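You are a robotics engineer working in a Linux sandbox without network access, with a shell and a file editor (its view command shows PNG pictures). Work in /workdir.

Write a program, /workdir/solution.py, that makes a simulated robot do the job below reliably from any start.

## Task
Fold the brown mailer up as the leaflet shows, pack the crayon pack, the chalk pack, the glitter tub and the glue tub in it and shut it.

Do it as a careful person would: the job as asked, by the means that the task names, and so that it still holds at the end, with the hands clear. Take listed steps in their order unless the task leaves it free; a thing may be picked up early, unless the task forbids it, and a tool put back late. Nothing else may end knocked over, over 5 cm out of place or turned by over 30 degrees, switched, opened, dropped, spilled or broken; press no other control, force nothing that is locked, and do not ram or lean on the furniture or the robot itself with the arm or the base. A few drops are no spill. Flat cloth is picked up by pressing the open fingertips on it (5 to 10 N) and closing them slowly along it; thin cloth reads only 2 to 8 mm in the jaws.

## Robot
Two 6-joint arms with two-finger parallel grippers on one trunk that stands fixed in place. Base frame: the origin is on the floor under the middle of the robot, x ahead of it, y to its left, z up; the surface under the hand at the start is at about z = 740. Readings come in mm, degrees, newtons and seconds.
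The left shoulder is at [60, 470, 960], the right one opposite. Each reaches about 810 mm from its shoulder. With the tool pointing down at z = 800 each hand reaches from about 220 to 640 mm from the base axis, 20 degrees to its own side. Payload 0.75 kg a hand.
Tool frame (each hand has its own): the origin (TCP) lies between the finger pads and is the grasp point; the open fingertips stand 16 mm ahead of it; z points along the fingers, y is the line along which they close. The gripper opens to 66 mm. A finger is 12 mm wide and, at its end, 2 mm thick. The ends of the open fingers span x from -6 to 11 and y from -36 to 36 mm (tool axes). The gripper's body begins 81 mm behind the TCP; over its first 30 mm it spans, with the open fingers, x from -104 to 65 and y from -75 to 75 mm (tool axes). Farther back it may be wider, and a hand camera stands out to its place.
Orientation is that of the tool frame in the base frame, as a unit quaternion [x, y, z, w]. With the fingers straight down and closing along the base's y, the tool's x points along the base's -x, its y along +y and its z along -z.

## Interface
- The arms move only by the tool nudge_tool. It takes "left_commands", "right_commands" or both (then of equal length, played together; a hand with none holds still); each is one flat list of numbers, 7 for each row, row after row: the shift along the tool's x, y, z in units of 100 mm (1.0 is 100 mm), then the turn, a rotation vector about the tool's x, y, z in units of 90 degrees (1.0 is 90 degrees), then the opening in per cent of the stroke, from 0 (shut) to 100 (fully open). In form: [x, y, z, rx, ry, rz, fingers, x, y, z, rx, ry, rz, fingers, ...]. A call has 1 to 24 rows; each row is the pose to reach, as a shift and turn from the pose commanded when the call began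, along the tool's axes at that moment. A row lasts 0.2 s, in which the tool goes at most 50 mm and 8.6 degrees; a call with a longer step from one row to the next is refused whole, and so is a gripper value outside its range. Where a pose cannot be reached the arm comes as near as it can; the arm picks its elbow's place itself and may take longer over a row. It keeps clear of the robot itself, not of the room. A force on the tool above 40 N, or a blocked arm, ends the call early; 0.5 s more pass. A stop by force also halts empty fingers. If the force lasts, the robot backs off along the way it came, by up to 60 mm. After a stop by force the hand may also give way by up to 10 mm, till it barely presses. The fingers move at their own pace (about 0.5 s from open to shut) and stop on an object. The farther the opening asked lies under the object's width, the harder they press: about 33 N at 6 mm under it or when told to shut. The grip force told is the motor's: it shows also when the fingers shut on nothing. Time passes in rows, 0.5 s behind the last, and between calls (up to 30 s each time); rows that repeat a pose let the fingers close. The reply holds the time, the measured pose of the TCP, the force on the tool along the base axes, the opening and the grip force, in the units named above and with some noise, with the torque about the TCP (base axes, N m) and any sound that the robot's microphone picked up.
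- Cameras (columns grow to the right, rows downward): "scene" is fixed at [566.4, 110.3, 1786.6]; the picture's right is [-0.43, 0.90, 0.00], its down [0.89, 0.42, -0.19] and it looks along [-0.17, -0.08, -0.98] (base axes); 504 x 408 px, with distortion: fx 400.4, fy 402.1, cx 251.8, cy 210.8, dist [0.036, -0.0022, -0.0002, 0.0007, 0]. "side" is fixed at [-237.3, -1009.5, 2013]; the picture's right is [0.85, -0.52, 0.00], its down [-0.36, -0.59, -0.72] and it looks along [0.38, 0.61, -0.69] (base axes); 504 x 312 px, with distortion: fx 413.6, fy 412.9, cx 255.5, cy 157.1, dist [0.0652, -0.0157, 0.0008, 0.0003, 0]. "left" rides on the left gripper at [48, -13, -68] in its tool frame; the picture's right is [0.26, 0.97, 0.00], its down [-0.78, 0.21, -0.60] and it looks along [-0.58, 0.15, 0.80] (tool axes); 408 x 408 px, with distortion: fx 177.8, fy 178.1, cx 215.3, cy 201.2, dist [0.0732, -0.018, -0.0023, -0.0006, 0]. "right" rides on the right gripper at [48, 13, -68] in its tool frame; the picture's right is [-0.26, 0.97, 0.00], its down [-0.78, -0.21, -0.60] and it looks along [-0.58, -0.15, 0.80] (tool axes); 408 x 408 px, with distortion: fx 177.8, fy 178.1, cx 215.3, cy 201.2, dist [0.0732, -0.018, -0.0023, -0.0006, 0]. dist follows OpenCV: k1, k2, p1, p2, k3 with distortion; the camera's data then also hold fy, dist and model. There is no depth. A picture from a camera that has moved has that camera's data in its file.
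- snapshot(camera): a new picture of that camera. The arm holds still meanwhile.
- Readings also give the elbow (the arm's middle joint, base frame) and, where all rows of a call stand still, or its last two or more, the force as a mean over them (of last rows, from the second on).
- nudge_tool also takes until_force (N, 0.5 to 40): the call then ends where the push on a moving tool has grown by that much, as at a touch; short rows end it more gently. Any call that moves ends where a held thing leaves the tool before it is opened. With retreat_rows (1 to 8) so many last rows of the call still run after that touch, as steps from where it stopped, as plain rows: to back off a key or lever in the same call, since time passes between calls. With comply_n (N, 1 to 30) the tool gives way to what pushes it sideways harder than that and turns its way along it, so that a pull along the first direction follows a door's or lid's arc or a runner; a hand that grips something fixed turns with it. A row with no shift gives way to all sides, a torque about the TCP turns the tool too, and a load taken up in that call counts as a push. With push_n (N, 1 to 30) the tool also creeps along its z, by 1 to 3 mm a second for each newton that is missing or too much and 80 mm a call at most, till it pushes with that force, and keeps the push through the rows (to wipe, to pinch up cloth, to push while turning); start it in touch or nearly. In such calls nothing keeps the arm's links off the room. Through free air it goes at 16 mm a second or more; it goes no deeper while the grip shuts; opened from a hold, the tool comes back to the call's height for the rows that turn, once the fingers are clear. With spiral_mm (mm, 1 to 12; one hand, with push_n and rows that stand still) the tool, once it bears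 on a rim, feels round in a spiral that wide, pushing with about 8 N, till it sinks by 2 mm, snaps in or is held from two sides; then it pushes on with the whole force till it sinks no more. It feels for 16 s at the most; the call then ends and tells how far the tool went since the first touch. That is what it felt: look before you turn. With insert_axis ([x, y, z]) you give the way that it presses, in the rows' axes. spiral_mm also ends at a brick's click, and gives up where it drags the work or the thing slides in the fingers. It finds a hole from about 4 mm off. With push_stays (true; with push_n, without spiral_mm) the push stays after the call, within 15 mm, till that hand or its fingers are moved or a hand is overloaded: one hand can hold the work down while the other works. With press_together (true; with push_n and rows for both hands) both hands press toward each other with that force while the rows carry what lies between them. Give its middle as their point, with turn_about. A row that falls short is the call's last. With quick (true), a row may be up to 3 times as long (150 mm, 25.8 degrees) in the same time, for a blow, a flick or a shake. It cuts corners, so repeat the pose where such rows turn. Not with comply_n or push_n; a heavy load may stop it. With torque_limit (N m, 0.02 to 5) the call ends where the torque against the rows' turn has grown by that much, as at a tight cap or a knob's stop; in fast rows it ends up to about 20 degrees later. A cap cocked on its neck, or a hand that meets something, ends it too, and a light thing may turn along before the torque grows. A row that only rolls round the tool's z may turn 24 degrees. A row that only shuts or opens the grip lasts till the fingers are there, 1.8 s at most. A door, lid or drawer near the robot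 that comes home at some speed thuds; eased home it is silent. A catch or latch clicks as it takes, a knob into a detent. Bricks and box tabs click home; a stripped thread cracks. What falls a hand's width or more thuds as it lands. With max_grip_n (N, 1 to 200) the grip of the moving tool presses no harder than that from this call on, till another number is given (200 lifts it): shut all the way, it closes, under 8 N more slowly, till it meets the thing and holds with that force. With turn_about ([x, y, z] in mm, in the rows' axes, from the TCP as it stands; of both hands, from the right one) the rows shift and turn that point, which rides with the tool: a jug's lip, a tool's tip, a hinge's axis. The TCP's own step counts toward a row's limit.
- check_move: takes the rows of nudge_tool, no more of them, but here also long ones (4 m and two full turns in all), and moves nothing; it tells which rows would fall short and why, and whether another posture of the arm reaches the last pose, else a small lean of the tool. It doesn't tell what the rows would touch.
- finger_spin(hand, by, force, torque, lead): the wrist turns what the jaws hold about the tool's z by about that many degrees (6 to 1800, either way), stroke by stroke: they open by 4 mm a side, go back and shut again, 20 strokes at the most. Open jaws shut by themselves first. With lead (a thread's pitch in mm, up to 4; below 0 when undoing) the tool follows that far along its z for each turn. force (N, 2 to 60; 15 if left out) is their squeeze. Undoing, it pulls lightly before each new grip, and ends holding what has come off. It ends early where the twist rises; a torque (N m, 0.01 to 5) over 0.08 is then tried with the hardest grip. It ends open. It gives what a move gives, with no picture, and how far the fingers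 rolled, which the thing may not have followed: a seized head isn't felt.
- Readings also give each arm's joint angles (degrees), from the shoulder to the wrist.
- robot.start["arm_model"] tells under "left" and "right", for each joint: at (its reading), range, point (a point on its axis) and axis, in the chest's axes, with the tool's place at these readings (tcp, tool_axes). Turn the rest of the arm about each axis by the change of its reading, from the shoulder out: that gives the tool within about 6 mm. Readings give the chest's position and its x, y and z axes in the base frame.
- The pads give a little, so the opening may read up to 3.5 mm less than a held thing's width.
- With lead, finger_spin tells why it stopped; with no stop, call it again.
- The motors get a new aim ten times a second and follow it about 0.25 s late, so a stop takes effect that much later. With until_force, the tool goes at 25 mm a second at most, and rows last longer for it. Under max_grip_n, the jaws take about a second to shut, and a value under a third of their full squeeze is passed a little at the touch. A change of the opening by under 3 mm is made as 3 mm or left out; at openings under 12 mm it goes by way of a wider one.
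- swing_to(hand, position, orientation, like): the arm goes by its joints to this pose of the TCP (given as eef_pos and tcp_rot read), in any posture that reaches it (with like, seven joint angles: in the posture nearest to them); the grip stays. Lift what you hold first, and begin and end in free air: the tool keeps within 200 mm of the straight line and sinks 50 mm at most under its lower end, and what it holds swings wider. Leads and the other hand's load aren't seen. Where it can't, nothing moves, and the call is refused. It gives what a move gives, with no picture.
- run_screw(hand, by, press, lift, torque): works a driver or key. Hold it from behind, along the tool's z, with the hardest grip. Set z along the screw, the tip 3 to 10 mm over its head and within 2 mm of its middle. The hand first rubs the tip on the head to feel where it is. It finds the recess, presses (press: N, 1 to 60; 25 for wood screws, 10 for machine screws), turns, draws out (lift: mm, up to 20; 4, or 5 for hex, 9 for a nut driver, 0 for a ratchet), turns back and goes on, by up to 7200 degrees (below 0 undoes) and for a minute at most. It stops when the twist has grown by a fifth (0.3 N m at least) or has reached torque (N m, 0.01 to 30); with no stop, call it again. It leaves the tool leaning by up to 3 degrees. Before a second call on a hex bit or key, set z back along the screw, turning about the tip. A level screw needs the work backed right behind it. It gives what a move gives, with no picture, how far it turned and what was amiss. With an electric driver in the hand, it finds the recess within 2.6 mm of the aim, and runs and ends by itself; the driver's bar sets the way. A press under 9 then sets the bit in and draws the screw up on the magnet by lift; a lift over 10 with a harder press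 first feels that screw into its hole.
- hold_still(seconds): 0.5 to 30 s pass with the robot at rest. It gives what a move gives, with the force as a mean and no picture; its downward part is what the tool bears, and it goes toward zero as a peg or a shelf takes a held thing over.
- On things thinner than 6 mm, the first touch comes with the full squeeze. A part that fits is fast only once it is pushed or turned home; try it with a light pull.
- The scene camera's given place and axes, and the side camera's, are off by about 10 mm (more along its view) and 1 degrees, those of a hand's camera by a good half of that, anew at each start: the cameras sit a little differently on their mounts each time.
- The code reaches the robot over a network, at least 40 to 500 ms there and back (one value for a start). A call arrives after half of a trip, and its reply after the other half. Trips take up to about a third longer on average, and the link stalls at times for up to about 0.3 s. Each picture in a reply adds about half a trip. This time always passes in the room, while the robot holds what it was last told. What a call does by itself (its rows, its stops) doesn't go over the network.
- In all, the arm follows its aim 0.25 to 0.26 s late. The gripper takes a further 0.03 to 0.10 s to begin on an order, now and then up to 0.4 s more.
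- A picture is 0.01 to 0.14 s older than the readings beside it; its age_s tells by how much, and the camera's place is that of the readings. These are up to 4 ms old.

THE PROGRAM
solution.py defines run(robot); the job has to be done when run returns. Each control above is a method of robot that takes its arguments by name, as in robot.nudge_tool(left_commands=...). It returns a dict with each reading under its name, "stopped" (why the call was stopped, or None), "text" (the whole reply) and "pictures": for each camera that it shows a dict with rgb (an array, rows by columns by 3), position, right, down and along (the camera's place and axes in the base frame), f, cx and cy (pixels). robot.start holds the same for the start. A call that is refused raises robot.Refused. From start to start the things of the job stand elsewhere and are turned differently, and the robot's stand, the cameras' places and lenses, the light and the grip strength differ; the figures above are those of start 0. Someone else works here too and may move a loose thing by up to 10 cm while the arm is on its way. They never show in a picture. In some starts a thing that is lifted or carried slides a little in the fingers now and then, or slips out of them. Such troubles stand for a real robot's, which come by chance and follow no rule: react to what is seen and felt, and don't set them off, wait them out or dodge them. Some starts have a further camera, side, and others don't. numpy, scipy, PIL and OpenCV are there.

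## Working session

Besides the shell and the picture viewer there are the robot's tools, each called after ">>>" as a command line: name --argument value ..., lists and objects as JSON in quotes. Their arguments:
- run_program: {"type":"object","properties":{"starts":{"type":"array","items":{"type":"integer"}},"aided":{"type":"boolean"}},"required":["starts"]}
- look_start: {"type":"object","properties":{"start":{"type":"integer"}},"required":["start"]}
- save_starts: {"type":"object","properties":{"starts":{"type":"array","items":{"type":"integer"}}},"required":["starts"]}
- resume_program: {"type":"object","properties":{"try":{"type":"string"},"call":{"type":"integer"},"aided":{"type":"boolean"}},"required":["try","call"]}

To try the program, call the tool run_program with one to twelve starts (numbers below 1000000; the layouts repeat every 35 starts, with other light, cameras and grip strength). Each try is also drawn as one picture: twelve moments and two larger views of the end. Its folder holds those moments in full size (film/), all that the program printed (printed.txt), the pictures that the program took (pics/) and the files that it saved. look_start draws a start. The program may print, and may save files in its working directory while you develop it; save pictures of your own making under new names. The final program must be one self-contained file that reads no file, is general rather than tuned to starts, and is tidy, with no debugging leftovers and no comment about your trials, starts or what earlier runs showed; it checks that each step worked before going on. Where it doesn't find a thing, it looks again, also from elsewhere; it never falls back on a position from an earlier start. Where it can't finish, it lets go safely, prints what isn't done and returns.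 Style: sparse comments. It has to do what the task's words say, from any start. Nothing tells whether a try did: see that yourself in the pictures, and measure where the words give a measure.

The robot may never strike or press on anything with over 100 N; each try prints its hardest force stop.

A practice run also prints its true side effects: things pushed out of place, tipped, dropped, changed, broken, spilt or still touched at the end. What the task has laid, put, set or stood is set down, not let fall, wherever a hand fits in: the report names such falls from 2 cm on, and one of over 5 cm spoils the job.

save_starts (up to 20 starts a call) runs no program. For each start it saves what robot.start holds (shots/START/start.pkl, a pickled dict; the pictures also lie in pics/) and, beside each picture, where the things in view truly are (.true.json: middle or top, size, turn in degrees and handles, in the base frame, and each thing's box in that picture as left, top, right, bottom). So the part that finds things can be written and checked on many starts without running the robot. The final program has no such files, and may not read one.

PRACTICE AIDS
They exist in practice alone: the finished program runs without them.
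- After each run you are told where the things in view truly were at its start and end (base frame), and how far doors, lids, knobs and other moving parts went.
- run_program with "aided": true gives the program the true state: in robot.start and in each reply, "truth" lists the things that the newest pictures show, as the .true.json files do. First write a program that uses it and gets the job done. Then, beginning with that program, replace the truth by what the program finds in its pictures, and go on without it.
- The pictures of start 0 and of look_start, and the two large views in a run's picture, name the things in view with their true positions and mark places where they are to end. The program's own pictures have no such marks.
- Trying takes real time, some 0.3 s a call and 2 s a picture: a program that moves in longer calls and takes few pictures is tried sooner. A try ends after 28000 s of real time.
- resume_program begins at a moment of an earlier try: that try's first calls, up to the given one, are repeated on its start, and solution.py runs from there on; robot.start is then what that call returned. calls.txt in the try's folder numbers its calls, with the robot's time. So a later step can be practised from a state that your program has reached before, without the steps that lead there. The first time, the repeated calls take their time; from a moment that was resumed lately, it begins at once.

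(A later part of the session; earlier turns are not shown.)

```bash
cd /workdir; cat src/prim.py
```

```text
class Section:
    """The upright plane across a crease. Angles rise from the table outside the crease and go on over it."""

    def __init__(self, box, u, v, out, flip=None, lean=0):
        self.origin, self.out, self.lean = box(u, v, HALF_THICK), box.axes @ [*out, 0], lean
        self.flip = flip or (1 if np.cross(self.out, UP) @ (self.origin - [60, 470, 0]) < 0 else -1)

    def way(self, angle):
        return self.out * cos(angle) + UP * sin(angle)

    def at(self, *links):
        return self.origin + sum(length * self.way(angle) for length, angle in zip(links[::2], links[1::2]))

    def push(self, down, inward=0):
        return -down * UP - inward * self.out

    def hand(self, point, angle, width=0, finger=0, load=NO_LOAD):
        """The hand pointing back along an angle, with its inner (+1) or outer (-1) fingertip at a point."""
        axes = tool_axes(-self.way(angle), self.way(angle + 90) * self.flip) @ spin([0, self.lean, 0])
        point = point + 4 * sin(abs(self.lean)) * self.way(angle)
        return (*put(fingertip(finger * self.flip, width), point, axes), width, load)


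def slot_pose(m, s, lean, w):
    along = -UP * cos(lean) - m.u * sin(lean)
    axes = tool_axes(along, m.v)
    if axes[2, 0] > 0: axes = tool_axes(along, -m.v)
    return put(np.array([8.0, 0, 16.5]), m(95 * s, 0, w), axes)


def carry(job, A, x, y, yaw):
    b = job.box
    places = lambda b: [Mailer(b.x + (x - b.x) * t, b.y + (y - b.y) * t, b.yaw + (yaw - b.yaw) * t, b.angles) for t in np.linspace(0, 1, 7)]
    room, s, lean = max((A.room([slot_pose(m, s, lean, 2) for m in places(b)]), s, lean) for s in (1, -1) for lean in (20, -20))
    job.travel({A: slot_pose(b, s, lean, 70)}, TABLE + 130, OPEN)
    print('carry', room, s, lean, job.refit(job.look(A))[::2]); b = job.box
    job.move({A: [slot_pose(b, s, lean, 8)]}, step=14, hold=2, free=True); job.settle(A)
    job.move({A: [(*slot_pose(b, s, lean, 0.5), OPEN, -4 * UP)]}, step=3, hold=1)
    job.grip(A, 20, rows=2, max_grip_n=12); w0 = A.width
    job.move({A: [(*slot_pose(m, s, lean, 0), None, -6 * UP) for m in places(b)]}, step=20, turn=6, hold=2); w = A.width
    job.grip(A, 46, rows=2, max_grip_n=200); job.move({A: [(A.aim[0] + UP * 70, A.aim[1], None, NO_LOAD)]})
    sync(job, 'left', 'scene', tag='carried w %.1f %.1f' % (w0, w))
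    if abs(wrap(job.box.yaw - yaw)) > 6: carry(job, A, x, y, yaw)


def prise(job, A, where, length, grip, tilt, gap=2.5, flip=None, look=True):
    s = Section(job.box, *where, flip)
    inside = 66 - gap - length
    hand = lambda d, w, t, width, load=NO_LOAD: s.hand(s.at(-d, 0, w, 90), 88.1 + t, width, 1, load)
    job.travel({A: hand(inside, 70, 0, 66)[:2]}, TABLE + 110, OPEN)
    if look: print(job.refit(job.look(A))[::2])
    s = Section(job.box, *where, flip)
    force = 16 + grip
    job.move({A: [hand(inside, 7, 0, 66)]}, step=14, hold=2, free=True); job.settle(A)
    job.move({A: [hand(inside, 1.5, 0, 66), hand(inside, 1.5, 0, 66, s.push(14, 2))]}, step=3, hold=2)
    down = 14 + force - A.force[2]; print('bears %.1f' % A.force[2])
    load = s.push(down, 0.2 * force)
    job.move({A: [hand(inside, 1.5, 0, 66, s.push(down, 0.09 * force))]}, hold=0)
    target = 66 - gap - 10 - tilt / 8
    job.grip(A, target, rows=6, max_grip_n=grip)
    w = A.width
    inside = -(A.tip(s.flip) - s.origin) @ s.out
    show(job, A, 'closed %.1f' % inside, s.flip)
    job.move({A: [(*hand(inside, 1.5, t, w)[:2], target, load) for t in np.linspace(0, tilt, 8)]}, step=20, turn=8, hold=0); show(job, A, 'tilt', s.flip)
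    truth(job, A.name)
    wide = min(OPEN, A.width + 7)
    p, axes = hand(inside, 1.5, tilt - 8, wide)[:2]
    job.move({A: [(p, axes, wide, s.push(down / 2)), (p, axes, wide, NO_LOAD), (p - 25 * axes[:, 2], axes), hand(inside + 10, 70, 15, wide)]}, step=14, turn=7, hold=1, max_grip_n=200)


def clasp(job, A, s, grip=20, down=12):
    """Close the upright hand on a flap that stands a little off the table, which stands it up between the fingers."""
    hand = lambda w, width, load=NO_LOAD: s.hand(s.at(-2, 0, w, 90), 88 if width > 20 else 90, width, 1, load)
    job.travel({A: hand(45, 66)[:2]}, 0, OPEN)
    job.move({A: [hand(7, 66)]}, step=14, hold=2, free=True); job.settle(A)
    job.move({A: [hand(1.5, 66), hand(1.5, 66, s.push(down))]}, step=3, hold=0)
    job.move({A: [hand(1.5, w, s.push(down)) for w in (62, 58, 54, 48, 42, 36, 30, 24, 18, 13)]}, hold=0, max_grip_n=grip); show(job, A, 'closing', s.flip); truth(job, A.name)
    job.move({A: [(*hand(1.5, 3)[:2], 0, s.push(down))]}, hold=3, max_grip_n=200); show(job, A, 'clasped', s.flip); truth(job, A.name)


def scoop(job, A, s, angle, length):
    depth = length * sin(angle) - 3.5
    low = lambda d, w: s.hand(s.at(length * cos(angle) - d, 0, w, 90), 44, 30, -1)
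    job.go(A, low(-14, 12), 30); job.settle(A)
    job.move({A: [low(-6, 0.5), low(depth, 0.5)]}, step=6, hold=1)
    r = length - 1.4 * depth - 2
    job.move({A: [(*s.hand(s.at(r, angle + 8), 44, 12)[:2], 12), s.hand(s.at(r, 40), 44, 0)]}, step=3, hold=3, max_grip_n=200)
    return r


def swing(s, r, a0, a1, stiffness):
    way = []
    for a in np.linspace(a0, a1, int(abs(a1 - a0) / 7) + 2):
        down = stiffness * np.interp(a, (40, 65, 90, 180), (0.2, 0.35, 1, 1))
        way.append(s.hand(s.at(r, a), a + 3, 0, 0, s.push(down, 0.28 * down)))
    return way


def kept_clear(m):
    """The mailer, moved out from the robot's stand if it would touch it."""
    axes, origins = m.frames()
    near = min((o + corner @ a[:, :2].T)[:, 0].min() for a, o, (corner, *_) in zip(axes, origins, SIDES))
    return m.moved(max(0, 126 - near))


def haul(job, A, x, y, yaw, lift=2):
    b = job.box
    p, axes = b.local(A.aim[0]), b.axes.T @ A.aim[1]
    n = int(abs(yaw - b.yaw) / 8) + 3
    places = [kept_clear(b.moved((x - b.x) * t, (y - b.y) * t, (yaw - b.yaw) * t)) for t in np.arange(1, n + 1) / n]
    way = [(m(*p) + lift * UP, m.axes @ axes, None, NO_LOAD) for m in places]
    job.move({A: [(A.aim[0] + lift * UP, A.aim[1], None, NO_LOAD)] + way + [(places[-1](*p), way[-1][1])]}, step=25, turn=7, hold=2)
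    job.box = places[-1]


def fork(job, A, s, angle, r, top=62, width=36):
    job.go(A, s.hand(s.at(top + 22, angle), angle + 3, width), width)
    job.move({A: [s.hand(s.at(r, angle), angle + 3, width)]}, step=22, hold=2, free=True)
    job.grip(A, 0, rows=3, max_grip_n=200)


def unfork(job, A, back=75, width=30):
    p, axes = A.aim
    job.move({A: [(p, axes, width, NO_LOAD)] * 3 + [(p - back * axes[:, 2], axes)]}, step=25, hold=0)


def pin_pose(m, side, u, v, w, lean=42):
    axes = tool_axes(-UP * cos(lean) - side * m.u * sin(lean), m.v)
    if axes[2, 0] > 0:
        axes = axes @ spin([0, 0, 180])
    return put(np.array([9.3, 0, 16]), m(side * u, v, w), axes)


def pin(job, A, side, u, v, w=3, force=14, width=60, lean=42):
    at = lambda above: pin_pose(job.box, side, u, v, w + above, lean)
    job.go(A, at(30), width)
    job.move({A: [at(6)]}, step=14, hold=2, free=True); job.settle(A, 1.5)
    job.move({A: [at(-1), (*at(-1), None, -force * UP)]}, step=3, hold=1)


def unpin(job, A):
    p, axes = A.aim
    job.move({A: [(p, axes, None, NO_LOAD), (p + 15 * UP, axes), (p + 15 * UP - 130 * axes[:, 2], axes)]}, step=30, hold=0)


def ear_way(m, side, end, flip, swivel, most, r=38, h=25):
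    """The shut fingers' way in behind an ear and round its crease; end is -1 at the front wall and 1 at the back."""
    s, sense = Section(m, side * 103.3, 0, (side * cos(swivel), sin(swivel)), flip), np.sign(most)
    wall, now = m.angles["front" if end < 0 else "back"], m.angles["front ear" if end < 0 else "back ear", side]
    wall = max(wall, 80) if most < 0 else wall
    up, inward = end * m.v * cos(wall) + UP * sin(wall), UP * cos(wall) - end * m.v * sin(wall)
    way = lambda a: side * m.u * cos(a) + inward * sin(a)
    spot = lambda a, off=6.5: m(100 * side, 61.5 * end, HALF_THICK) + r * way(a) + h * up - sense * off * way(a + 90)
    hand = lambda point, a, push=0: s.hand(point, np.interp(abs(a), (0, 60), (38, 42)), 0, 0, sense * push * way(a + 90))
    behind = spot(0, 26 + 55 * sin(max(0, -now)))
    return ([hand(behind + 50 * s.way(38), 0), hand(behind, 0)], [hand(spot(a), a, 1.5) for a in np.linspace(0, most, 12)],
            [hand(spot(a), a) for a in np.linspace(most - 15 * sense, 72 * sense, 4)] + [hand(spot(72 * sense) + 60 * s.way(42), 72)])


def roll_spot(s, outer, inner, r, off=0):
    return s.at(63, outer, 6.8, outer + inner / 10, r, outer + inner, off, outer + inner - 90)


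def raise_way(s, r):
    pose = lambda a, b: s.hand(roll_spot(s, a, b, r), a + b + 3, 0)
    return ([pose(0, b) for b in (95, 105)] + [pose(a, np.interp(a, (0, 25, 50, 85), (112, 102, 86, 57))) for a in np.linspace(0, 85, 11)],
            [pose(a, np.interp(a, (45, 85), (82, 57))) for a in np.linspace(77, 45, 5)])


def lid_way(box, r, flip):
    s = Section(box, 0, 61.5, (0, 1), flip)
    pose = lambda a, h, n=0: s.hand(s.at(183, a, r, h, -1.5 if n else 0, 90), h + 3, 0, 0, s.push(n))
    up = [pose(a, np.interp(a, (0, 60, 98), (80, 84, 96))) for a in range(7, 92, 7)] + [pose(98, 96, 8)]
    over = [pose(a, np.interp(a, (98, 152), (96, 138)), np.interp(a, (98, 120, 150), (8, 5, 3))) for a in range(104, 153, 6)]
    back = [pose(a, np.interp(a, (80, 152), (90, 138))) for a in range(144, 79, -8)]
    return up, over + (over[-1:] + over[-2:1:-1] + over[3:]) * 4, back


def places_between(b, x, y, yaw):
    n = int(abs(yaw - b.yaw) / 8) + 3
    return [kept_clear(b.moved((x - b.x) * t, (y - b.y) * t, (yaw - b.yaw) * t)) for t in np.arange(n + 1) / n]


def tow(job, A, x, y, yaw, r=36):
    """Move the mailer by its front wall."""
    b, wall = job.box, job.box.angles["front"]
    section = lambda m, flip, lean: Section(m, 0, -61.5, (0, -1), flip, lean)
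    held = lambda s: s.hand(s.at(r, 88), 89)
    def merit(flip, lean):
        s = section(b, flip, lean)
        return min(20, A.room([s.hand(s.at(84, wall), 85)] + [held(section(m, flip, lean)) for m in places_between(b, x, y, yaw)])) - abs(lean) / 10
    room, flip, lean = max((merit(flip, lean), flip, lean) for flip in (1, -1) for lean in (0, 15, -15, 30, -30))
    print('tow', room, flip, lean)
    s = section(b, flip, lean)
    job.go(A, s.hand(s.at(88, wall), 85, 50), 50)
    job.move({A: [s.hand(s.at(r + 2, wall), 85, 50)]}, step=22, hold=1, free=True)
    job.move({A: [(*held(s)[:2], 0)]}, step=4, hold=3, max_grip_n=200)
    haul(job, A, x, y, yaw)
    unfork(job, A, 60, 44)


def press_way(s, r, start, end, tilts):
    """The shut fingers' way that folds a raised panel flat from outside, and lets it come back."""
    hand = lambda a, off=4: s.hand(s.at(r, a, off, a - 90), np.interp(a, *tilts), 0)
    p, axes = hand(start, 24)[:2]
    back = [hand(a) for a in np.arange(end - 10, 74, -12)] + [hand(72, 12)]
    return ([(p - 40 * axes[:, 2], axes), hand(start, 24)] + [hand(a) for a in np.linspace(start, end, 14)],
            back + [(back[-1][0] - 50 * back[-1][1][:, 2], back[-1][1])])


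def press(job, A, where, r, start, end, tilts, flips=(1, -1), leans=(0, 20, -20, 35, -35)):
    ways = {(flip, lean): press_way(Section(job.box, *where, flip, lean), r, start, end, tilts) for flip in flips for lean in leans}
    room, key = max((min(15, A.room(sum(way, []))) - abs(key[1]) / 10, key) for key, way in ways.items())
    print('press', room, key)
    down, back = ways[key]
    return down, back


def roll_way(s, side, clamp):
    """The fingers across the side wall's corner: one holds the outer wall up, the other turns the inner wall down."""
    low = lambda outer, r=46: s.at(r, outer, 2, outer - 90)
    def push(outer, tilt, width, force, swung=0):
        p, axes, *rest = s.hand(low(outer), tilt, width, -1, s.push(force / 6, force))
        turn = rot(UP, -25 * side * swung) @ rot(s.way(tilt), 70 * side * swung)
        return (low(outer) + turn @ (p - low(outer)), turn @ axes, *rest)
    def astride(inner):
        deeper = np.interp(inner, (115, 142), (0, 1))
        tip = s.at(63, 90, 6.8, np.interp(inner, (50, 120), (130, 178)), 22 + 33 * deeper, 90 + inner, 1.5, inner)
        across = tip - low(89)
        tilt = np.degrees(np.arctan2(-across @ s.out, across[2])) * (1 - deeper) + 97 * deeper
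        width = min(OPEN, (low(90) - tip) @ s.out / sin(tilt))
        load = s.push(np.interp(inner, (115, 145, 160, 168), (1, 5, 4, 0)), np.interp(inner, (110, 140), (clamp, 1)))
        return s.hand(tip + 16 * deeper * side * np.cross(UP, s.out), tilt, width, 1, load)
    rise = [s.hand(s.at(out, 0, w, 90), 42, 0, -1) for out, w in ((110, 40), (78, 9), (50, 9))]
    rise += [push(a, np.interp(a, (40, 78), (42, 24)), 0, max(0, a - 40) / 24) for a in (30, 42, 54, 66, 78)]
    rise += [push(78, 24, w, 1.6) for w in (20, 40, 64)]
    turns = np.linspace(0, 1, 9)
    stand = [push(84, 24 + 18 * t, 64, 1.8, t) for t in turns] + [push(86, 42, w, 1.8, 1) for w in (52, 42, 34, 27, 27, 27)]
    stand += [push(89, 42, w, clamp, 1) for w in (26, 26, 26, 45, 64)] + [push(89, 30 + 12 * t, 64, clamp, t) for t in turns[::-1]]
    down = [astride(b) for b in (*range(60, 111, 10), *range(115, 151, 5), 156, 162, 162, 168, 168, 168, 173, 173, 173, 177.5)]
    return rise, stand if clamp > 3 else [push(88, 30, 64, clamp)], down


def seat(job, A, side):
    b = job.box
    at = lambda axes, w, force=0: (*put(fingertip(), b(97 * side, -30, w), axes), 0, -force * UP)
    axes = max((tool_axes(-UP + lean * b.v, b.v * s) for s in (1, -1) for lean in (0, 0.15)), key=lambda a: merit(A, b, [at(a, 66)]))
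    job.go(A, at(axes, 90), 0); job.move({A: [at(axes, 72)]}, step=8, hold=2, free=True); job.settle(A)
    job.move({A: [at(axes, 66), at(axes, 66, 18)]}, step=3, hold=3); show(job, A, 'seat')
    job.move({A: [at(axes, 66), at(axes, 100)]}, hold=0)
    job.box = b.bent({("outer", side): 90, ("top", side): 90, ("inner", side): 90, ("front ear", side): 90, ("back ear", side): 90, "front": 89, "back": 89})


def hold_side(job, A, side, force=8):
    ways = []
    for flip, lean, tilt in product((1, -1), (0, 15, -15, 25, -25), (90, 84)):
        s = Section(job.box, 100 * side, -12, (side, 0), flip, lean)
        way = [s.hand(s.at(95, 90), tilt, 40), s.hand(s.at(40, 90), tilt, 40), s.hand(s.at(40, 90), tilt, 0, 0, s.push(force))]
        ways.append((merit(A, job.box, way) - abs(lean) / 10 + tilt / 3, len(ways), way))
    score, k, way = max(ways); print('hold', score - 30, k)
    job.go(A, way[0], 40)
    job.move({A: [way[1]]}, step=20, hold=2, free=True); job.settle(A, 1.5)
    job.grip(A, 0, max_grip_n=200); job.move({A: [way[2]]}, hold=0)


def raise_side(job, A, side, v=0):
    s3, s1 = (Section(job.box, side * u, v, (side, 0), -1) for u in (173.1, 103.3))
    r = scoop(job, A, s3, job.box.angles["inner", side], 59.2)
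    into, turn, up, ease = strip_way(s1, r)
    job.move({A: into}, step=8, hold=2, free=True); job.settle(A); job.grip(A, 0)
    job.move({A: turn + up + ease}, step=14, hold=0); unfork(job, A, 75, 30)
    job.box = job.box.bent({("outer", side): 46, ("top", side): 41, ("inner", side): 13})


def roll_side(job, A, side, clamp):
    s = Section(job.box, 103.3 * side, -43 if clamp > 3 else -30, (side, 0), -1)
    rise, stand, down = roll_way(s, side, clamp)
    print('roll room', A.room(rise), A.room(stand), A.room(down))
    job.go(A, rise[0], 0)
    for part in (rise[1:] + stand, down[:7], down[7:]):
        job.move({A: part}, step=6, hold=2, max_grip_n=200); show(job, A, '%.0f' % A.squeeze, s.flip); truth(job, 'left', 'right')
    unfork(job, A, 90, 30)
    job.box = job.box.bent({("outer", side): 90, ("top", side): 80, ("inner", side): 100})


def merit(arm, box, poses):
    """How well these poses keep off the joints' limits, and the hand's body off the mailer."""
    room = arm.room(poses)
    return room if room < 0 else min(15, room, box.distance(np.vstack([p + BODY @ axes.T for p, axes, *_ in poses])) - 6)


def fold_ear(job, A, side, end, most=140, repeats=0):
    ways = {(flip, swivel): ear_way(job.box, side, end, flip, swivel, most) for flip in (1, -1) for swivel in (0, 10, -10, 20, -20, 30, -30)}
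    shape = job.box.bent({"back": 84}) if most < 0 else job.box
    score, key = max((merit(A, shape, sum(way, [])) - abs(key[1]) / 10, key) for key, way in ways.items())
    print('ear', side, end, round(score), key)
    into, fold, out = ways[key]
    job.go(A, into[0], 0)
    again = fold[-1:] * 2 + fold[-2:-6:-1] + fold[-4:]
    job.move({A: into[1:] + fold + again * repeats + fold[-1:] * 3 + out}, step=16, hold=0)
    job.box = job.box.bent({("front ear" if end < 0 else "back ear", side): 68 * np.sign(most)})


def stand_front(job, A, r=40):
    s = Section(job.box, 30, -61.5, (0, -1))
    wall = job.box.angles["front"]
    job.go(A, s.hand(s.at(88, wall), 85, 50), 50)
    job.move({A: [s.hand(s.at(r + 2, wall), 85, 50)]}, step=22, hold=1, free=True)
    job.move({A: [s.hand(s.at(r, 93), 92, 0)]}, step=4, hold=3, max_grip_n=200)
    unfork(job, A, 60, 44)


def hold_back(job, A, side, r=45):
    s = Section(job.box, 116 * side, 61.5, (0, 1), side, -58)
    wall = job.box.angles["back"]
    p, axes = s.hand(s.at(r, wall), 88)[:2]
    job.go(A, (p - 62 * axes[:, 2], axes), 60)
    job.move({A: [(p, axes)]}, step=22, hold=2, free=True)
    job.move({A: [s.hand(s.at(r, a), 90, w) for a, w in zip(np.linspace(wall, 90, 6), (44, 34, 26, 18, 12, 0))]}, hold=3, max_grip_n=200)
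    job.box = job.box.bent({"back": 90})


def prop_pose(m, side, wall, w, u=137, roll=16, lean=43):
    """The open hand across the flat back ear: one fingertip over the flap, the other finger's edge behind the ear."""
    axes = rot(UP * cos(lean) + side * m.u * sin(lean), roll * side) @ pin_pose(m, side, 0, 0, 0, lean)[1]
    rear = np.sign(axes[:, 1] @ m.v)
    p = put(np.array([9.3, -rear * OPEN / 2, 16]), m(side * u, 0, w), axes)[0]
    depth = np.arange(75)
    u, v, h = m.local(p + np.column_stack([-0.7 - 0.365 * depth, rear * (OPEN / 2 + 0.1 * depth), 16 - depth]) @ axes.T).T
    return p - m.v * (v - 63 - h / np.tan(np.radians(wall)))[(h < 60) & (abs(u) < 155)].min(), axes


def prop(job, A, side, wall=91, force=14):
    """Pin the flap down with one finger while the other stands the back wall up by its flat ear."""
    at = lambda wall, w: prop_pose(job.box, side, wall, w)
    p, axes = at(job.box.angles["back"] - 9, 9)
    job.go(A, (p - 80 * axes[:, 2], axes), OPEN)
    job.move({A: [(p, axes)]}, step=20, hold=1, free=True)
    job.move({A: [at(wall, 8)]}, step=8, hold=2, free=True); job.settle(A, 1.5)
    job.move({A: [at(wall, 2), (*at(wall, 2), None, -force * UP)]}, step=3, hold=1)
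    job.box = job.box.bent({"back": 88})


def hold_front(job, A, r=36):
    s = Section(job.box, 20, -61.5, (0, -1))
    wall = job.box.angles["front"]
    job.go(A, s.hand(s.at(88, wall), 85, 50), 50)
    job.move({A: [s.hand(s.at(r + 2, wall), 85, 50)]}, step=22, hold=1, free=True)
    job.move({A: [s.hand(s.at(r, 92), 92, 0)]}, step=4, hold=3, max_grip_n=200)
    job.move({A: [s.hand(s.at(r, 92), 92, 0, 0, s.push(8))]}, hold=0)


def strip_way(s, r):
    """From a hold on the inner wall: on to the narrow strip beyond it, round the strip's crease and up with the outer wall."""
    held = lambda a, b: s.hand(s.at(69.8, a, r, a + b), a + b + 3, 0)
    deep = lambda d, width: s.hand(s.at(66.4, 22, d, 44), 47, width)
    turn = lambda a, b: s.hand(s.at(63, a, 3.4, a + b), a + b + 8, 0)
    return ([held(a, 44 - a) for a in (0, 8, 15, 22)] + [deep(r + 3, 13)] * 2 + [deep(0, 13)],
            [turn(a, b) for a, b in zip(np.linspace(22, 14, 10), np.linspace(20, 88, 10))],
            [turn(a, np.interp(a, (14, 85), (88, 45))) for a in np.linspace(14, 85, 11)],
            [turn(a, 42) for a in np.linspace(77, 45, 5)])


def crease(m, name):
    """A flap's crease: a point on it, the flat flap's way out, the way it folds, and the way along it."""
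    parent, (u, v), (du, dv), _ = PANELS[name]
    axes = m.frames()[0][NAMES.index(parent)]
    return m.point(parent, u, v), axes @ [du, dv, 0], axes[:, 2], axes @ [abs(dv), abs(du), 0]


def squeeze_way(m, name, along, tilt, flip, swivel, r, lead=0):
    """One open finger pushes a flap round its crease; then the jaws squeeze it against the panel it hangs on."""
    origin, out, inward, axis = crease(m, name)
    origin, start, wide = origin + along * axis, m.angles[name], min(OPEN, r + 23)
    way = lambda a: out * cos(a) + inward * sin(a)
    spot = lambda a, off=2: origin + r * way(a) - off * way(a + 90)
    axes = tool_axes(-way(swivel) * cos(tilt) - axis * sin(tilt), way(swivel + 90) * flip)
    hand = lambda point, width: (*put(fingertip(flip, width), point, axes), width)
    snug = lambda a: (spot(a) - origin) @ inward + 1.5
    ahead = lambda a: inward * lead * np.interp(a, (start + 8, start + 22, 110, 120), (0, 1, 1, 0.5))
    behind = hand(spot(start, 30), wide)
    fold = [hand(spot(a, np.interp(a - start, (0, 30), (12, 2))) + ahead(a), wide) for a in np.linspace(start, 120, 9)]
    close = [hand(spot(a), snug(a) + np.interp(a, (120, 150), (20, 0))) for a in np.linspace(130, 168, 5)]
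    leave = [hand(spot(a), min(wide, snug(a) + 2 + (168 - a) / 3)) for a in np.linspace(153, 75, 5)]
    back = lambda pose, d: (pose[0] - d * axes[:, 2], *pose[1:])
    return [back(behind, 45), behind], fold, close + [(*close[-1][:2], 0)], leave + [back(leave[-1], 60)]


def squeeze(job, A, name, along, tilts, r=27, repeats=0, lead=0):
    options = product(tilts, (1, -1), (0, 10, -10))
    ways = {key: squeeze_way(job.box, name, along, *key, r, lead) for key in options}
    shape = job.box.bent({name: 90})
    score, key = max((merit(A, shape, sum(way, [])) - abs(key[2]) / 5, key) for key, way in ways.items())
    print('squeeze', name, round(score), key)
    into, fold, close, leave = ways[key]
    job.go(A, into[0], into[0][2])
    job.move({A: into[1:] + fold}, step=12, hold=0, max_grip_n=10); truth(job, A.name)
    for again in range(repeats + 1):
        job.move({A: leave[:4] * bool(again) + close}, step=16, hold=5); show(job, A); truth(job, A.name)
    job.move({A: leave}, step=16, hold=0, max_grip_n=200)
    job.box = job.box.bent({name: 95})


def saddle_pose(m, side, w, slope=21, swivel=45):
    """The open fingers lying across a front corner: one on the front wall's edge, one on the side wall."""
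    ahead, across = -side * m.u * cos(swivel) + m.v * sin(swivel), side * m.u * sin(swivel) + m.v * cos(swivel)
    axes = tool_axes(ahead * cos(slope) - UP * sin(slope), across)
    axes = axes if axes[2, 0] < 0 else axes @ spin([0, 0, 180])
    middle = m(side * (101 - 34 * sin(swivel)), -61.5 + 34 * cos(swivel), w)
    return put(np.array([12.3, 0, 1]), middle, axes)


def saddle(job, A, side, force=16):
    options = product((21, 27), (45, 35, 55))
    key = max(options, key=lambda key: min(14, A.room([saddle_pose(job.box, side, w, *key) for w in (64, 95)])))
    at = lambda w: saddle_pose(job.box, side, w, *key)
    job.go(A, at(95), OPEN)
    job.move({A: [at(70)]}, step=14, hold=2, free=True); job.settle(A, 1.5)
    job.move({A: [at(64), (*at(64), None, -force * UP)]}, step=3, hold=1); show(job, A, 'saddle %s' % (key,))


def lean_lid(job, A, most=-72, r=70):
    def way(flip, lean):
        s = Section(job.box, -35, 61.5, (0, 1), flip, lean)
        hand = lambda a, off=4: s.hand(s.at(63, 90, r, 90 + a, off, 180 + a), np.interp(a, (most, 10), (100, 150)))
        now = job.box.angles["lid"]
        return [hand(now, 25)] + [hand(a) for a in np.linspace(now, most, 9)] + [hand(most)] * 2 + [hand(a) for a in np.linspace(most, -20, 5)]
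    score, *key = max((min(15, A.room(way(flip, lean))) - abs(lean) / 10, flip, lean) for flip in (1, -1) for lean in (0, 20, -20))
    print('lean', score, key)
    job.go(A, way(*key)[0], 0)
    job.move({A: way(*key)[1:]}, step=20, hold=0)
    job.box = job.box.bent({"lid": -35})


def nip(job, A, side):
    """Pinch the double wall at its foot, which brings the tabs over their slots."""
    s = Section(job.box, 99.3 * side, -16, (side, 0), -1)
    job.go(A, s.hand(s.at(85, 90), 92, 40), 40)
    job.move({A: [s.hand(s.at(16, 90), 92, 40)]}, step=20, hold=2, free=True); job.settle(A, 1.5)
    job.grip(A, 0, max_grip_n=200); show(job, A, 'nipped'); truth(job, 'right')
    job.move({A: [s.hand(s.at(14, 90), 92, 0, 0, s.push(14))]}, hold=2); show(job, A, 'down'); truth(job, 'right')
    unfork(job, A, 80, 36)


def swivel_way(m, name, along, tilt, flip, r, most):
    """The fingers take a flap by its faces, turn it round its crease and bring it back to where it will rest."""
    origin, out, inward, axis = crease(m, name)
    way = lambda a: out * cos(a) + inward * sin(a)
    def hand(a, width=0, back=0):
        axes = tool_axes(-way(a) * cos(tilt) - axis * sin(tilt), way(a + 90) * flip)
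        return (*put(fingertip(), origin + along * axis + r * way(a) - back * axes[:, 2], axes), width)
    now, rest = m.angles[name], 0.6 * (most - 15) + 6
    return ([hand(now, 56, 60), hand(now, 56)], [hand(a) for a in np.linspace(now, most, 12)],
            [hand(a) for a in np.linspace(most, rest, 6)] + [hand(rest, 30)] * 3 + [hand(rest, 30, 60)])


def swivel(job, A, name, along, tilts, r, most):
    ways = {key: swivel_way(job.box, name, along, *key, r, most) for key in product(tilts, (1, -1))}
    score, key = max((merit(A, job.box.bent({name: 90}), sum(way, [])), key) for key, way in ways.items())
    print('swivel', name, round(score), key)
    into, fold, leave = ways[key]
    job.go(A, into[0], 56)
    job.move({A: into[1:]}, step=20, hold=1, free=True); job.grip(A, 0, rows=2, max_grip_n=200)
    job.move({A: fold}, hold=2); truth(job, A.name)
    job.move({A: leave}, step=25, hold=0)
    job.box = job.box.bent({name: 0.6 * (most - 15)})


def shut_way(m, flip, lean, width=38):
    """One fingertip behind the lid and one bending the tuck flap in till it has entered; then both on the lid."""
    s = Section(m, -8, 61.5, (0, 1), flip, lean)
    hand = lambda a, r, h, off=1.5, width=width: s.hand(s.at(63.1, 90, r, 90 + a, off, a), h, width, -1)
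    now, rest = m.angles["lid"], m.angles["tuck"]
    def astride(a, off=1.5):
        h, tuck = np.interp(a, (-25, 10, 66), (78, 70, 124)), np.interp(a, (now, 10, 52), (rest, rest + 12, 118))
        r = 119.7 - width * sin(90 + a - h) + (1.5 + (width * cos(90 + a - h) - 1.5) * cos(tuck)) / sin(tuck)
        return hand(a, min(r, 112), h, off)
    home = ((72, 88, 110, 38), (74, 90, 90, 38), (76, 92, 72, 38), (80, 92, 76, 14), (85, 92, 82, 14), (90, 92, 89, 14))
    return ([backed(astride(now, 20), 50), backed(astride(now, 16), 12), astride(now, 8)], [astride(a) for a in np.linspace(now, 71, 14)],
            [hand(a, r, h, 1.5, w) for a, r, h, w in home])
```

```bash
cd /workdir; ls old; for f in old/exp_031.py old/exp_053.py old/exp_064.py; do echo "#### $f"; cat $f; done
```

```text
arm.py
ba.py
exp018.py
exp_028.py
exp_030.py
exp_031.py
exp_034.py
exp_040.py
exp_050.py
exp_053.py
exp_054.py
exp_064.py
exp_067.py
exp_079.py
exp_wings.py
fing.py
fit0.py
lag.py
src_088
t1.py
#### old/exp_031.py
class Section:
    """The upright plane across a crease. Angles rise from the table outside the crease and go on over it."""

    def __init__(self, box, u, v, out, flip=None):
        self.origin, self.out = box(u, v, HALF_THICK), box.axes @ [*out, 0]
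        self.flip = flip or (1 if np.cross(self.out, UP) @ (self.origin - [60, 470, 0]) < 0 else -1)

    def way(self, angle):
        return self.out * cos(angle) + UP * sin(angle)

    def at(self, *links):
        return self.origin + sum(length * self.way(angle) for length, angle in zip(links[::2], links[1::2]))

    def hand(self, point, angle, width=0, finger=0, load=NO_LOAD):
        """The hand pointing back along an angle, with its inner (+1) or outer (-1) fingertip at a point."""
        axes = tool_axes(-self.way(angle), self.way(angle + 90) * self.flip)
        return (*put(fingertip(finger * self.flip, width), point, axes), width, load)


def prise(job, A, where, length, grip, press, tilt, gap=2.5):
    s = Section(job.box, *where)
    inside = 66 - gap - length
    hand = lambda d, w, t, width, load=NO_LOAD: s.hand(s.at(-d, 0, w, 90), 88.2 + t, width, 1, load)
    job.travel({A: hand(inside, 80, 0, 66)[:2]}, TABLE + 110, OPEN)
    print(job.refit([job.look(A)], spread=(6, 6, 2), reaches=(14, 8, 5, 3))[::2])
    s = Section(job.box, *where)
    job.move({A: [hand(inside, 7, 0, 66)]}, step=12, hold=2, free=True); job.settle(A)
    job.move({A: [hand(inside, 1.5, 0, 66), hand(inside, 1.5, 0, 66, -press * UP)]}, step=3, hold=1)
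    job.grip(A, 46, rows=6, max_grip_n=grip)
    w = A.width
    inside = -(A.tip(s.flip) - s.origin) @ s.out
    show(job, A, 'closed %.1f' % inside, s.flip)
    job.move({A: [(*hand(inside, 1.5, t, w)[:2], 46, -press * UP) for t in np.linspace(0, tilt, 8)[1:]]}, step=4, turn=4, hold=0); show(job, A, 'tilt', s.flip)
    truth(job, A.name)
    job.move({A: [(*hand(inside, 1.5, tilt - 8, w)[:2], w, NO_LOAD), hand(inside, 4.5, 20, 66), hand(inside, 8, 5, 66), hand(inside, 50, 0, 66)]}, step=8, turn=6, hold=1, max_grip_n=200)


def scoop(job, A, where, angle, length):
    s = Section(job.box, *where)
    depth = length * sin(angle) - 3.5
    low = lambda d, w: s.hand(s.at(length * cos(angle) - d, 0, w, 90), 44, 30, -1)
    job.travel({A: low(-10, 10)[:2]}, TABLE + 90, 30); job.settle(A)
    job.move({A: [low(-6, 0.5), low(depth, 0.5)]}, step=6, hold=1); show(job, A, 'under', -s.flip)
    r = length - 1.4 * depth - 2
    job.move({A: [(*s.hand(s.at(r, angle + 8), 44, 12)[:2], 12), s.hand(s.at(r, 40), 44, 0)]}, step=3, hold=3, max_grip_n=200); show(job, A, 'gripped')
    return s, r


def front(job, L):
    where = (45, -61.5, (0, -1))
    s, r = scoop(job, L, where, job.box.angles['front'], 62.5); truth(job, 'left', tag='r %.0f' % r)
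    swing = lambda r, a0, a1, press=4: [s.hand(s.at(r, a), a + 3, 0, 0, -press * UP) for a in np.linspace(a0, a1, 8)]
    job.move({L: swing(r, 42, 78)}, hold=0); truth(job, 'left')
    job.move({L: swing(r, 75, 42, 0) + [s.hand(s.at(r, 40), 44, 18), s.hand(s.at(r, 40), 44, 18), s.hand(s.at(24, 40), 44, 18), s.hand(s.at(24, 40), 44, 0)]}, step=6, hold=3); show(job, L, 'regrip'); truth(job, 'left')
    job.move({L: swing(24, 42, 90, 5)}, hold=0); show(job, L); truth(job, 'left')
    job.move({L: swing(24, 90, 135, 7)}, hold=1); show(job, L); truth(job, 'left')
    job.move({L: swing(24, 135, 75, 0) + [s.hand(s.at(24, 72), 75, 24), s.hand(s.at(28, 72), 75, 24), s.hand(s.at(85, 72), 80, 30)]}, step=10, hold=1)


def experiment(job, tag):
    L, R = job.arms
    job.anchor(L)
    sync(job)
    prise(job, L, (0, -61.5, (0, -1)), 51.5, 10, 22, 40, gap=5)
    sync(job, 'left', 'scene', tag='set'); ckpt(job, 'front prised')
    front(job, L)
    sync(job, 'left', 'scene', tag='set'); ckpt(job, 'front up')
    prise(job, L, (0, 244.3, (0, 1)), 54.4, 9, 20, 46)
    sync(job, 'left', 'scene', tag='set'); ckpt(job, 'tuck prised')
#### old/exp_053.py
def experiment(job, tag):
    L, R = job.arms
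    job.anchor(L)
    if tag == 'front up':
        sync(job, 'left', 'scene')
        s = Section(job.box, 45, -61.5, (0, -1))
        fork(job, L, s, job.box.angles['front'], 26)
        way = swing(s, 26, 75, 140, 7)
        for _ in range(4):
            way += swing(s, 26, 140, 140, 7) + swing(s, 26, 133, 100, 3) + swing(s, 26, 107, 140, 7)
        job.move({L: way + way[-1:] * 3 + swing(s, 26, 133, 84, 0)}, hold=0); unfork(job, L, 65, 36)
        sync(job, 'left', 'scene', tag='worked')
        prise(job, L, (0, 244.3, (0, 1)), 54.4, 14, 46)
        sync(job, 'left', 'scene', tag='set')
        s = Section(job.box, 0, 244.3, (0, 1)); job.flip = s.flip
        r = scoop(job, L, s, job.box.angles['tuck'], 54.4)
        job.move({L: swing(s, r, 42, 80, 3)}, hold=1); job.box = job.box.bent({'tuck': 80})
        haul(job, L, 328, 240, -88, lift=5)
        s = Section(job.box, 0, 244.3, (0, 1), job.flip)
        job.move({L: swing(s, r, 84, 125, 5) + swing(s, r, 118, 80, 0)}, hold=0); unfork(job, L, 40, 40)
        sync(job, 'left', 'scene', tag='let go'); ckpt(job, 'at S1')
    if tag in ('front up', 'at S1'):
        prise(job, L, (-173.1, 0, (-1, 0)), 59.2, 11, 42, flip=-1)
        sync(job, 'left', 'scene', tag='prised')
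        s = Section(job.box, 0, 244.3, (0, 1), job.flip)
        fork(job, L, s, 80, 36, top=44, width=50)
        job.anchor(R); pin(job, R, 1, 150, -8)
        up, over, back = lid_way(job.box, 36, job.flip)
        job.move({L: up}, step=25, hold=0); unpin(job, R)
        job.move({L: over + over[-1:] * 3 + back}, step=28, hold=0)
        unfork(job, L, 45); job.park(R, height=0)
        sync(job, 'left', 'scene', tag='set'); ckpt(job, 'back up')
        tow(job, L, 385, 215, 85)
        sync(job, 'left', 'scene', tag='turned'); ckpt(job, 'turned')
    pin(job, R, -1, 150, 0)
    prise(job, L, (173.1, 0, (1, 0)), 59.2, 11, 42, flip=-1)
    sync(job, 'left', 'scene', tag='prised'); ckpt(job, 'B prised')
#### old/exp_064.py
def experiment(job, tag):
    L, R = job.arms
    job.anchor(L)
    steps = ['at S1', 'back up', 'B ears', 'raised', 'held']
    todo = lambda name: steps.index(tag) < steps.index(name)
    if todo('back up'):
        prise(job, L, (-173.1, 0, (-1, 0)), 59.2, 11, 42, flip=-1)
        sync(job, 'left', 'scene', tag='prised')
        s = Section(job.box, 0, 244.3, (0, 1), job.flip)
        fork(job, L, s, 84, 36, top=42, width=56)
        job.anchor(R); pin(job, R, 1, 150, -8)
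        up, over, back = lid_way(job.box, 36, job.flip)
        job.move({L: up}, step=25, hold=0); unpin(job, R)
        job.move({L: over + over[-1:] * 3 + back}, step=28, hold=0)
        unfork(job, L, 45); job.park(R, height=0)
        sync(job, 'left', 'scene', tag='set'); ckpt(job, 'back up')
    if todo('B ears'):
        tow(job, L, 385, 215, 85); sync(job, 'left', 'scene', tag='turned')
        pin(job, R, -1, 150, 0)
        prise(job, L, (173.1, -10, (1, 0)), 59.2, 11, 42, flip=-1)
        sync(job, 'left', 'scene', tag='prised')
        for end in (-1, 1):
            fold_ear(job, L, 1, end)
        sync(job, 'left', 'scene', tag='ears'); ckpt(job, 'B ears')
    if todo('raised'):
        s3 = Section(job.box, 173.1, 0, (1, 0), -1); s1 = Section(job.box, 103.3, 0, (1, 0), -1)
        r = scoop(job, L, s3, job.box.angles['inner', 1], 59.2)
        into, turn, up, ease = strip_way(s1, r)
        job.move({L: into}, step=8, hold=2, free=True); job.settle(L); job.grip(L, 0)
        for part in ([into[-1][:2]], turn, up[:4], up[4:8], up[8:]):
            job.move({L: part}, step=14, hold=0); show(job, L); truth(job, 'left', 'scene')
        job.move({L: ease}, step=14, hold=0); unfork(job, L, 75, 30)
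        sync(job, 'left', 'scene', tag='raised'); ckpt(job, 'raised')
    if todo('held'):
        job.box = job.box.bent({('outer', 1): 49})
        hold_front(job, L)
        unpin(job, R); job.anchor(R); sync(job, 'right', 'scene', tag='free')
        prop(job, R, -1, force=18); unfork(job, L, 60, 44)
        sync(job, 'right', 'left', 'scene', tag='held'); ckpt(job, 'held')
    s = Section(job.box, 103.3, -43, (1, 0), -1); print(job.box.angles['outer', 1])
    rise, stand, back, shut = corner_way(s, 1)
    job.go(L, rise[0], 0)
    for part in (rise[1:], stand, back, shut[:5], shut[5:8], shut[8:]):
        job.move({L: part}, step=8, hold=2, max_grip_n=15); show(job, L, '%.0f' % L.squeeze, s.flip); truth(job, 'left', 'right', 'scene')
    ckpt(job, 'pinched')
    job.grip(L, 0, max_grip_n=200); show(job, L, '%.0f' % L.squeeze); truth(job, 'left', 'scene')
    unfork(job, L, 70, 40)
    sync(job, 'left', 'scene', tag='set'); ckpt(job, 'rolled')
```

```bash
cd /workdir; cat exp.py; echo; echo ---; cat tmp/v1.py
```

```text
def experiment(job, tag):
    L, R = job.arms
    job.anchor(L)
    if tag == 'tuck bent':
        sync(job, 'left', 'scene', tag='tuck')
        unpin(job, R); job.anchor(R); saddle(job, R, 1)
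        for side in (-1, 1):
            swivel(job, L, ('wing', side), 170, (30, 38, 45), 32, 112)
            sync(job, 'left', 'scene', tag='wing')
            squeeze(job, L, ('wing', side), 178, (0, 15, 30), 30, 0, 6)
            unpin(job, R); job.anchor(R); job.park(R, height=0)
            sync(job, 'left', 'scene', tag='wing')
            tow(job, L, *((400, 215, 85) if side < 0 else (390, 200, -88))); job.aside(L); sync(job, 'left', 'scene', tag='turned')
            if side < 0: pin(job, R, -1, 95, -20, 65, 16, lean=62)
        ckpt(job, 'flaps')
    job.anchor(R); pin(job, R, 1, 100.5, -20, 65, 20, lean=62); show(job, R)
    ways = {k: shut_way(job.box, *k) for k in product((1, -1), (0, 15, -15, 30, -30))}
    k = max(ways, key=lambda k: min(15, L.room(subdivide(ways[k][0][0], sum(ways[k], []), 15, 4))) - abs(k[1]) / 10)
    into, down, home = ways[k]; print(k, L.room(into + down + home))
    job.go(L, into[0], 38); job.move({L: into[1:]}, step=15, hold=2, free=True); job.settle(L)
    for part in (down[:5], down[5:9], down[9:12], down[12:], home[:3], home[3:]):
        job.move({L: part}, step=8); truth(job, 'left', 'scene')
        if part[-1] is down[-1]: show(job, L, '', 1); ckpt(job, 'entered')
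        if part[-1] is home[2]: unpin(job, R)
    job.move({L: [(*L.aim, None, -10 * UP)]}); truth(job, 'left', 'scene'); show(job, L)
    job.move({L: [(*L.aim, None, NO_LOAD)]})
    for up in (10, 60):
        job.shift(L, up * UP); truth(job, 'left', 'scene')
    job.robot.hold_still(seconds=20); truth(job, 'left', 'scene')

---
import sys,time
exec(open('geo.py').read())
FULL={}
for k in NAMES[1:]:
    side, n = ('', k) if isinstance(k, str) else ('right ' if k[1] > 0 else 'left ', k[0])
    FULL[k]='brown mailer ' + side + {'front': 'front wall', 'back': 'back wall', 'tuck': 'tuck flap', 'outer': 'outer wall', 'top': 'wall top', 'inner': 'inner wall', 'wing': 'lid wing'}.get(n, n)
SH=lambda k:SHORT(FULL[k])
def groups(run):
    LG=pickle.load(open(glob.glob('runs/%s*/log.pkl'%run)[0],'rb')); g=[]
    for e in LG:
        if g and e['n']!=g[-1]['n']+1: yield g; g=[]
        g.append(e)
    if g: yield g
WH={}
for e in pickle.load(open('runs/030_start27/log.pkl','rb'))+pickle.load(open('runs/058_start27/log.pkl','rb')):
    WH.setdefault(e['cam'],[]).append(View(e['picture']).white)
WH={k:tuple(np.median(v,0)) for k,v in WH.items()}
def mkview(e):
    v=View(e['picture'],None,WH[e['cam']]); v.pose=e['pose']; v.arm=e['cam']!='scene'; return v
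def true_box(g):
    T=g[-1]['truth']
    if 'brown mailer' not in T: return None,None
    t=T['brown mailer']; ang=dict(thaw(g[-1]['box']).angles); seen=[]
    for k,f in FULL.items():
        if f in T: ang[k]=T[f]['now']; seen.append(k)
    ang['floor']=0
    return Mailer(t['centre'][0],t['centre'][1],t['yaw'],ang),t['tilt']
if __name__=='__main__':
  print(WH)
  rng=np.random.default_rng(0)
  for run in sys.argv[1:]:
    for g in groups(run):
        if len(g)<2 or g[-1]['cam']!='scene': continue
        tb,tilt=true_box(g)
        if tb is None: continue
        views=[mkview(e) for e in g]
        hinges={k:(-40,140) for k in NAMES[1:] if 4<abs(tb.angles[k]) and not 84<tb.angles[k]<92 and k[0] not in ('top',)}
        m=tb.moved(*rng.normal(size=3)*[8,8,2]).bent({k:tb.angles[k]+rng.normal()*12 for k in hinges})
        t0=time.time(); m=match_shape(views,m,hinges); t1=time.time(); m,dev=match_edges(views,m,hinges)
        print(run,g[-1]['n'],'t%d'%tilt,'d %.1f %.1f %.1f z%.1f'%(m.x-tb.x,m.y-tb.y,wrap(m.yaw-tb.yaw),m.z-TABLE),' '.join('%.2f'%v.agreement(m) for v in views),'|',' '.join('%s %d%+d~%.0f'%(SH(k),tb.angles[k],m.angles[k]-tb.angles[k],dev[k]) for k in hinges),'%.1f/%.1fs'%(t1-t0,time.time()-t1))
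```

```bash
cd /workdir; ls runs/076_start27 runs/084_start27; for r in 067 069 073 076 078 084; do echo "### $r"; f=$(ls runs/${r}_*/*.py 2>/dev/null | head -1); [ -n "$f" ] && sed -n '/^def experiment/,$p' $f; done
```

```text
runs/076_start27:
calls.txt
ck_000818.40_1455.pkl
film
film.png
log.pkl
moves.pkl
pics
printed.txt
solution.py

runs/084_start27:
calls.txt
ck_001043.90_1810.pkl
film
film.png
log.pkl
moves.pkl
pics
printed.txt
solution.py
### 067
def experiment(job, tag):
    L, R = job.arms
    sync(job, 'scene'); job.box = job.box.moved(-2, -2, -0.3)
    s = Section(job.box, 103.3, -27, (1, 0), -1)
    def hand(a, reach, down):
        tip = s.at(63, 90, 6.8, 180, reach, 270 - a, 1.5, 180 - a)
        width = (s.at(1.5, 0) - tip) @ s.out
        return s.hand(tip, 97, width, 1, s.push(down, 2))
    for part in ([hand(40, 48, 3), hand(38, 54, 4), hand(30, 55, 5)], [hand(24, 56, 5), hand(18, 56, 4)], [hand(12, 56, 0)], [hand(7, 56, 0)], [hand(2.5, 56, 0)]):
        job.move({L: part}, step=4, hold=2, max_grip_n=200); show(job, L, '%.0f %.1f' % (L.squeeze, L.opening), s.flip); truth(job, 'left', 'right')
    ckpt(job, 'pinched')
    job.grip(L, 0); show(job, L, '%.0f' % L.squeeze, s.flip); truth(job, 'left', 'right')
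    for w in (14, 18):
        job.grip(L, w); show(job, L, '%.0f' % L.squeeze, s.flip); truth(job, 'left', 'right')
    unfork(job, L, 90, 30)
    sync(job, 'left', 'right', 'scene', tag='set'); ckpt(job, 'rolled')
### 069
def experiment(job, tag):
    L, R = job.arms
    job.anchor(L)
    steps = ['rolled', 'at S3', 'A raised']
    todo = lambda name: steps.index(tag) < steps.index(name)
    if todo('at S3'):
        sync(job, 'scene'); seat(job, L, 1)
        unpin(job, R); job.anchor(R); job.park(R, height=0)
        sync(job, 'left', 'scene', tag='seated')
        tow(job, L, 400, 215, -88); job.box = job.box
        sync(job, 'left', 'scene', tag='turned')
        tow(job, L, 400, 150, -88)
        sync(job, 'left', 'scene', tag='moved'); ckpt(job, 'at S3')
    if todo('A raised'):
        hold_side(job, R, 1)
        for end in (-1, 1):
            fold_ear(job, L, -1, end)
        sync(job, 'left', 'scene', tag='ears')
        raise_side(job, L, -1)
        sync(job, 'left', 'scene', tag='raised'); ckpt(job, 'A raised')
    roll_side(job, L, -1, 2)
    sync(job, 'left', 'scene', tag='rolled')
    seat(job, L, -1)
    sync(job, 'left', 'scene', tag='seated'); ckpt(job, 'A seated')
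### 073
def experiment(job, tag):
    L, R = job.arms
    job.anchor(L)
    steps = ['at S3', 'A ears', 'A raised', 'A seated']
    todo = lambda name: steps.index(tag) < steps.index(name)
    if todo('A ears'):
        job.aside(L); saddle(job, R, 1)
        lean_lid(job, L); sync(job, 'left', 'scene', tag='leant')
        squeeze(job, L, ('front ear', -1), -61.5 - 44, (32, 40))
        sync(job, 'left', 'scene', tag='front ear')
        squeeze(job, L, ('back ear', -1), 61.5 + 45, (20, 26, 32))
        sync(job, 'left', 'scene', tag='ears'); ckpt(job, 'A ears')
    if todo('A raised'):
        raise_side(job, L, -1, -22)
        sync(job, 'left', 'scene', tag='raised'); ckpt(job, 'A raised')
    roll_side(job, L, -1, 2)
    sync(job, 'left', 'scene', tag='rolled')
    seat(job, L, -1)
    sync(job, 'left', 'scene', tag='seated'); ckpt(job, 'A seated')
### 076
def experiment(job, tag):
    L, R = job.arms
    job.anchor(L)
    job.box = job.box.bent({'lid': -29}); sync(job, 'scene'); job.box = job.box.moved(-2, -2, -0.3)
    s = Section(job.box, -99.5, -16, (-1, 0), -1)
    job.go(L, s.hand(s.at(85, 90), 92, 40), 40)
    job.move({L: [s.hand(s.at(24, 90), 85, 40)]}, step=20, hold=2, free=True); job.settle(L, 1.5)
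    at = lambda a, opening, down=0: (*s.hand(s.at(24, 90), a, 9)[:2], opening, s.push(down))
    for _ in range(2):
        job.move({L: [at(85, 14)]}, hold=1)
        job.grip(L, 0, rows=5, max_grip_n=200); fine(job, 'shut')
        for a in (92, 98):
            job.move({L: [at(a, 0, 6)]}, turn=3, hold=2); fine(job, a)
        job.move({L: [at(98, 14)]}, hold=2); fine(job, 'open')
    unfork(job, L, 80, 36); fine(job, 'out')
    seat(job, L, -1); fine(job, 'seat')
    ckpt(job, 'A seated')
### 078
def experiment(job, tag):
    L, R = job.arms
    print('R force', R.force)
    job.anchor(L); job.box = job.box.bent({'lid': -26}); sync(job, 'left', 'scene')
    R.restart(); unpin(job, R); job.anchor(R); saddle(job, R, 1)
    job.anchor(L); job.grip(L, 30); print('R force', R.force)
    swivel(job, L, 'tuck', -62, (-60,), 34, 128)
    sync(job, 'left', 'scene', tag='tuck'); ckpt(job, 'tuck bent')
    squeeze(job, L, 'tuck', -45, (-40, -50), 30, 3)
    sync(job, 'left', 'scene', tag='tuck'); ckpt(job, 'tuck set')
    swivel(job, L, ('wing', -1), 195, (30, 45), 34, 75)
    sync(job, 'left', 'scene', tag='wing')
    squeeze(job, L, ('wing', -1), 185, (0, 15))
    sync(job, 'left', 'scene', tag='wing'); ckpt(job, 'wing A')
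### 084
def experiment(job, tag):
    L, R = job.arms
    job.anchor(L)
    if tag == 'tuck bent':
        sync(job, 'left', 'scene', tag='tuck')
        unpin(job, R); job.anchor(R); saddle(job, R, 1)
        for side in (-1, 1):
            swivel(job, L, ('wing', side), 170, (30, 38, 45), 32, 112)
            sync(job, 'left', 'scene', tag='wing')
            squeeze(job, L, ('wing', side), 178, (0, 15, 30), 30, 0, 6)
            unpin(job, R); job.anchor(R); job.park(R, height=0)
            sync(job, 'left', 'scene', tag='wing')
            tow(job, L, *((400, 215, 85) if side < 0 else (390, 200, -88))); job.aside(L); sync(job, 'left', 'scene', tag='turned')
            if side < 0: pin(job, R, -1, 95, -20, 65, 16, lean=62)
        ckpt(job, 'flaps')
    ways = {k: shut_way(job.box, *k) for k in product((1, -1), (0, 15, -15))}
    k = max(ways, key=lambda k: min(15, L.room(sum(ways[k], []))) - abs(k[1]) / 10)
    into, down, home = ways[k]; print(k, L.room(into + down + home))
    job.go(L, into[0], 38); job.move({L: into[1:]}, step=15, hold=2, free=True); job.settle(L)
    for part in (down[:5], down[5:9], down[9:12], down[12:], home[:3], home[3:]):
        job.move({L: part}, step=8); truth(job, 'left', 'scene')
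    job.move({L: [(*L.aim, None, -10 * UP)]}); truth(job, 'left', 'scene'); show(job, L)
    job.move({L: [(*L.aim, None, NO_LOAD)]})
    for up in (10, 60):
        job.shift(L, up * UP); truth(job, 'left', 'scene')
    job.robot.hold_still(seconds=20); truth(job, 'left', 'scene')
```

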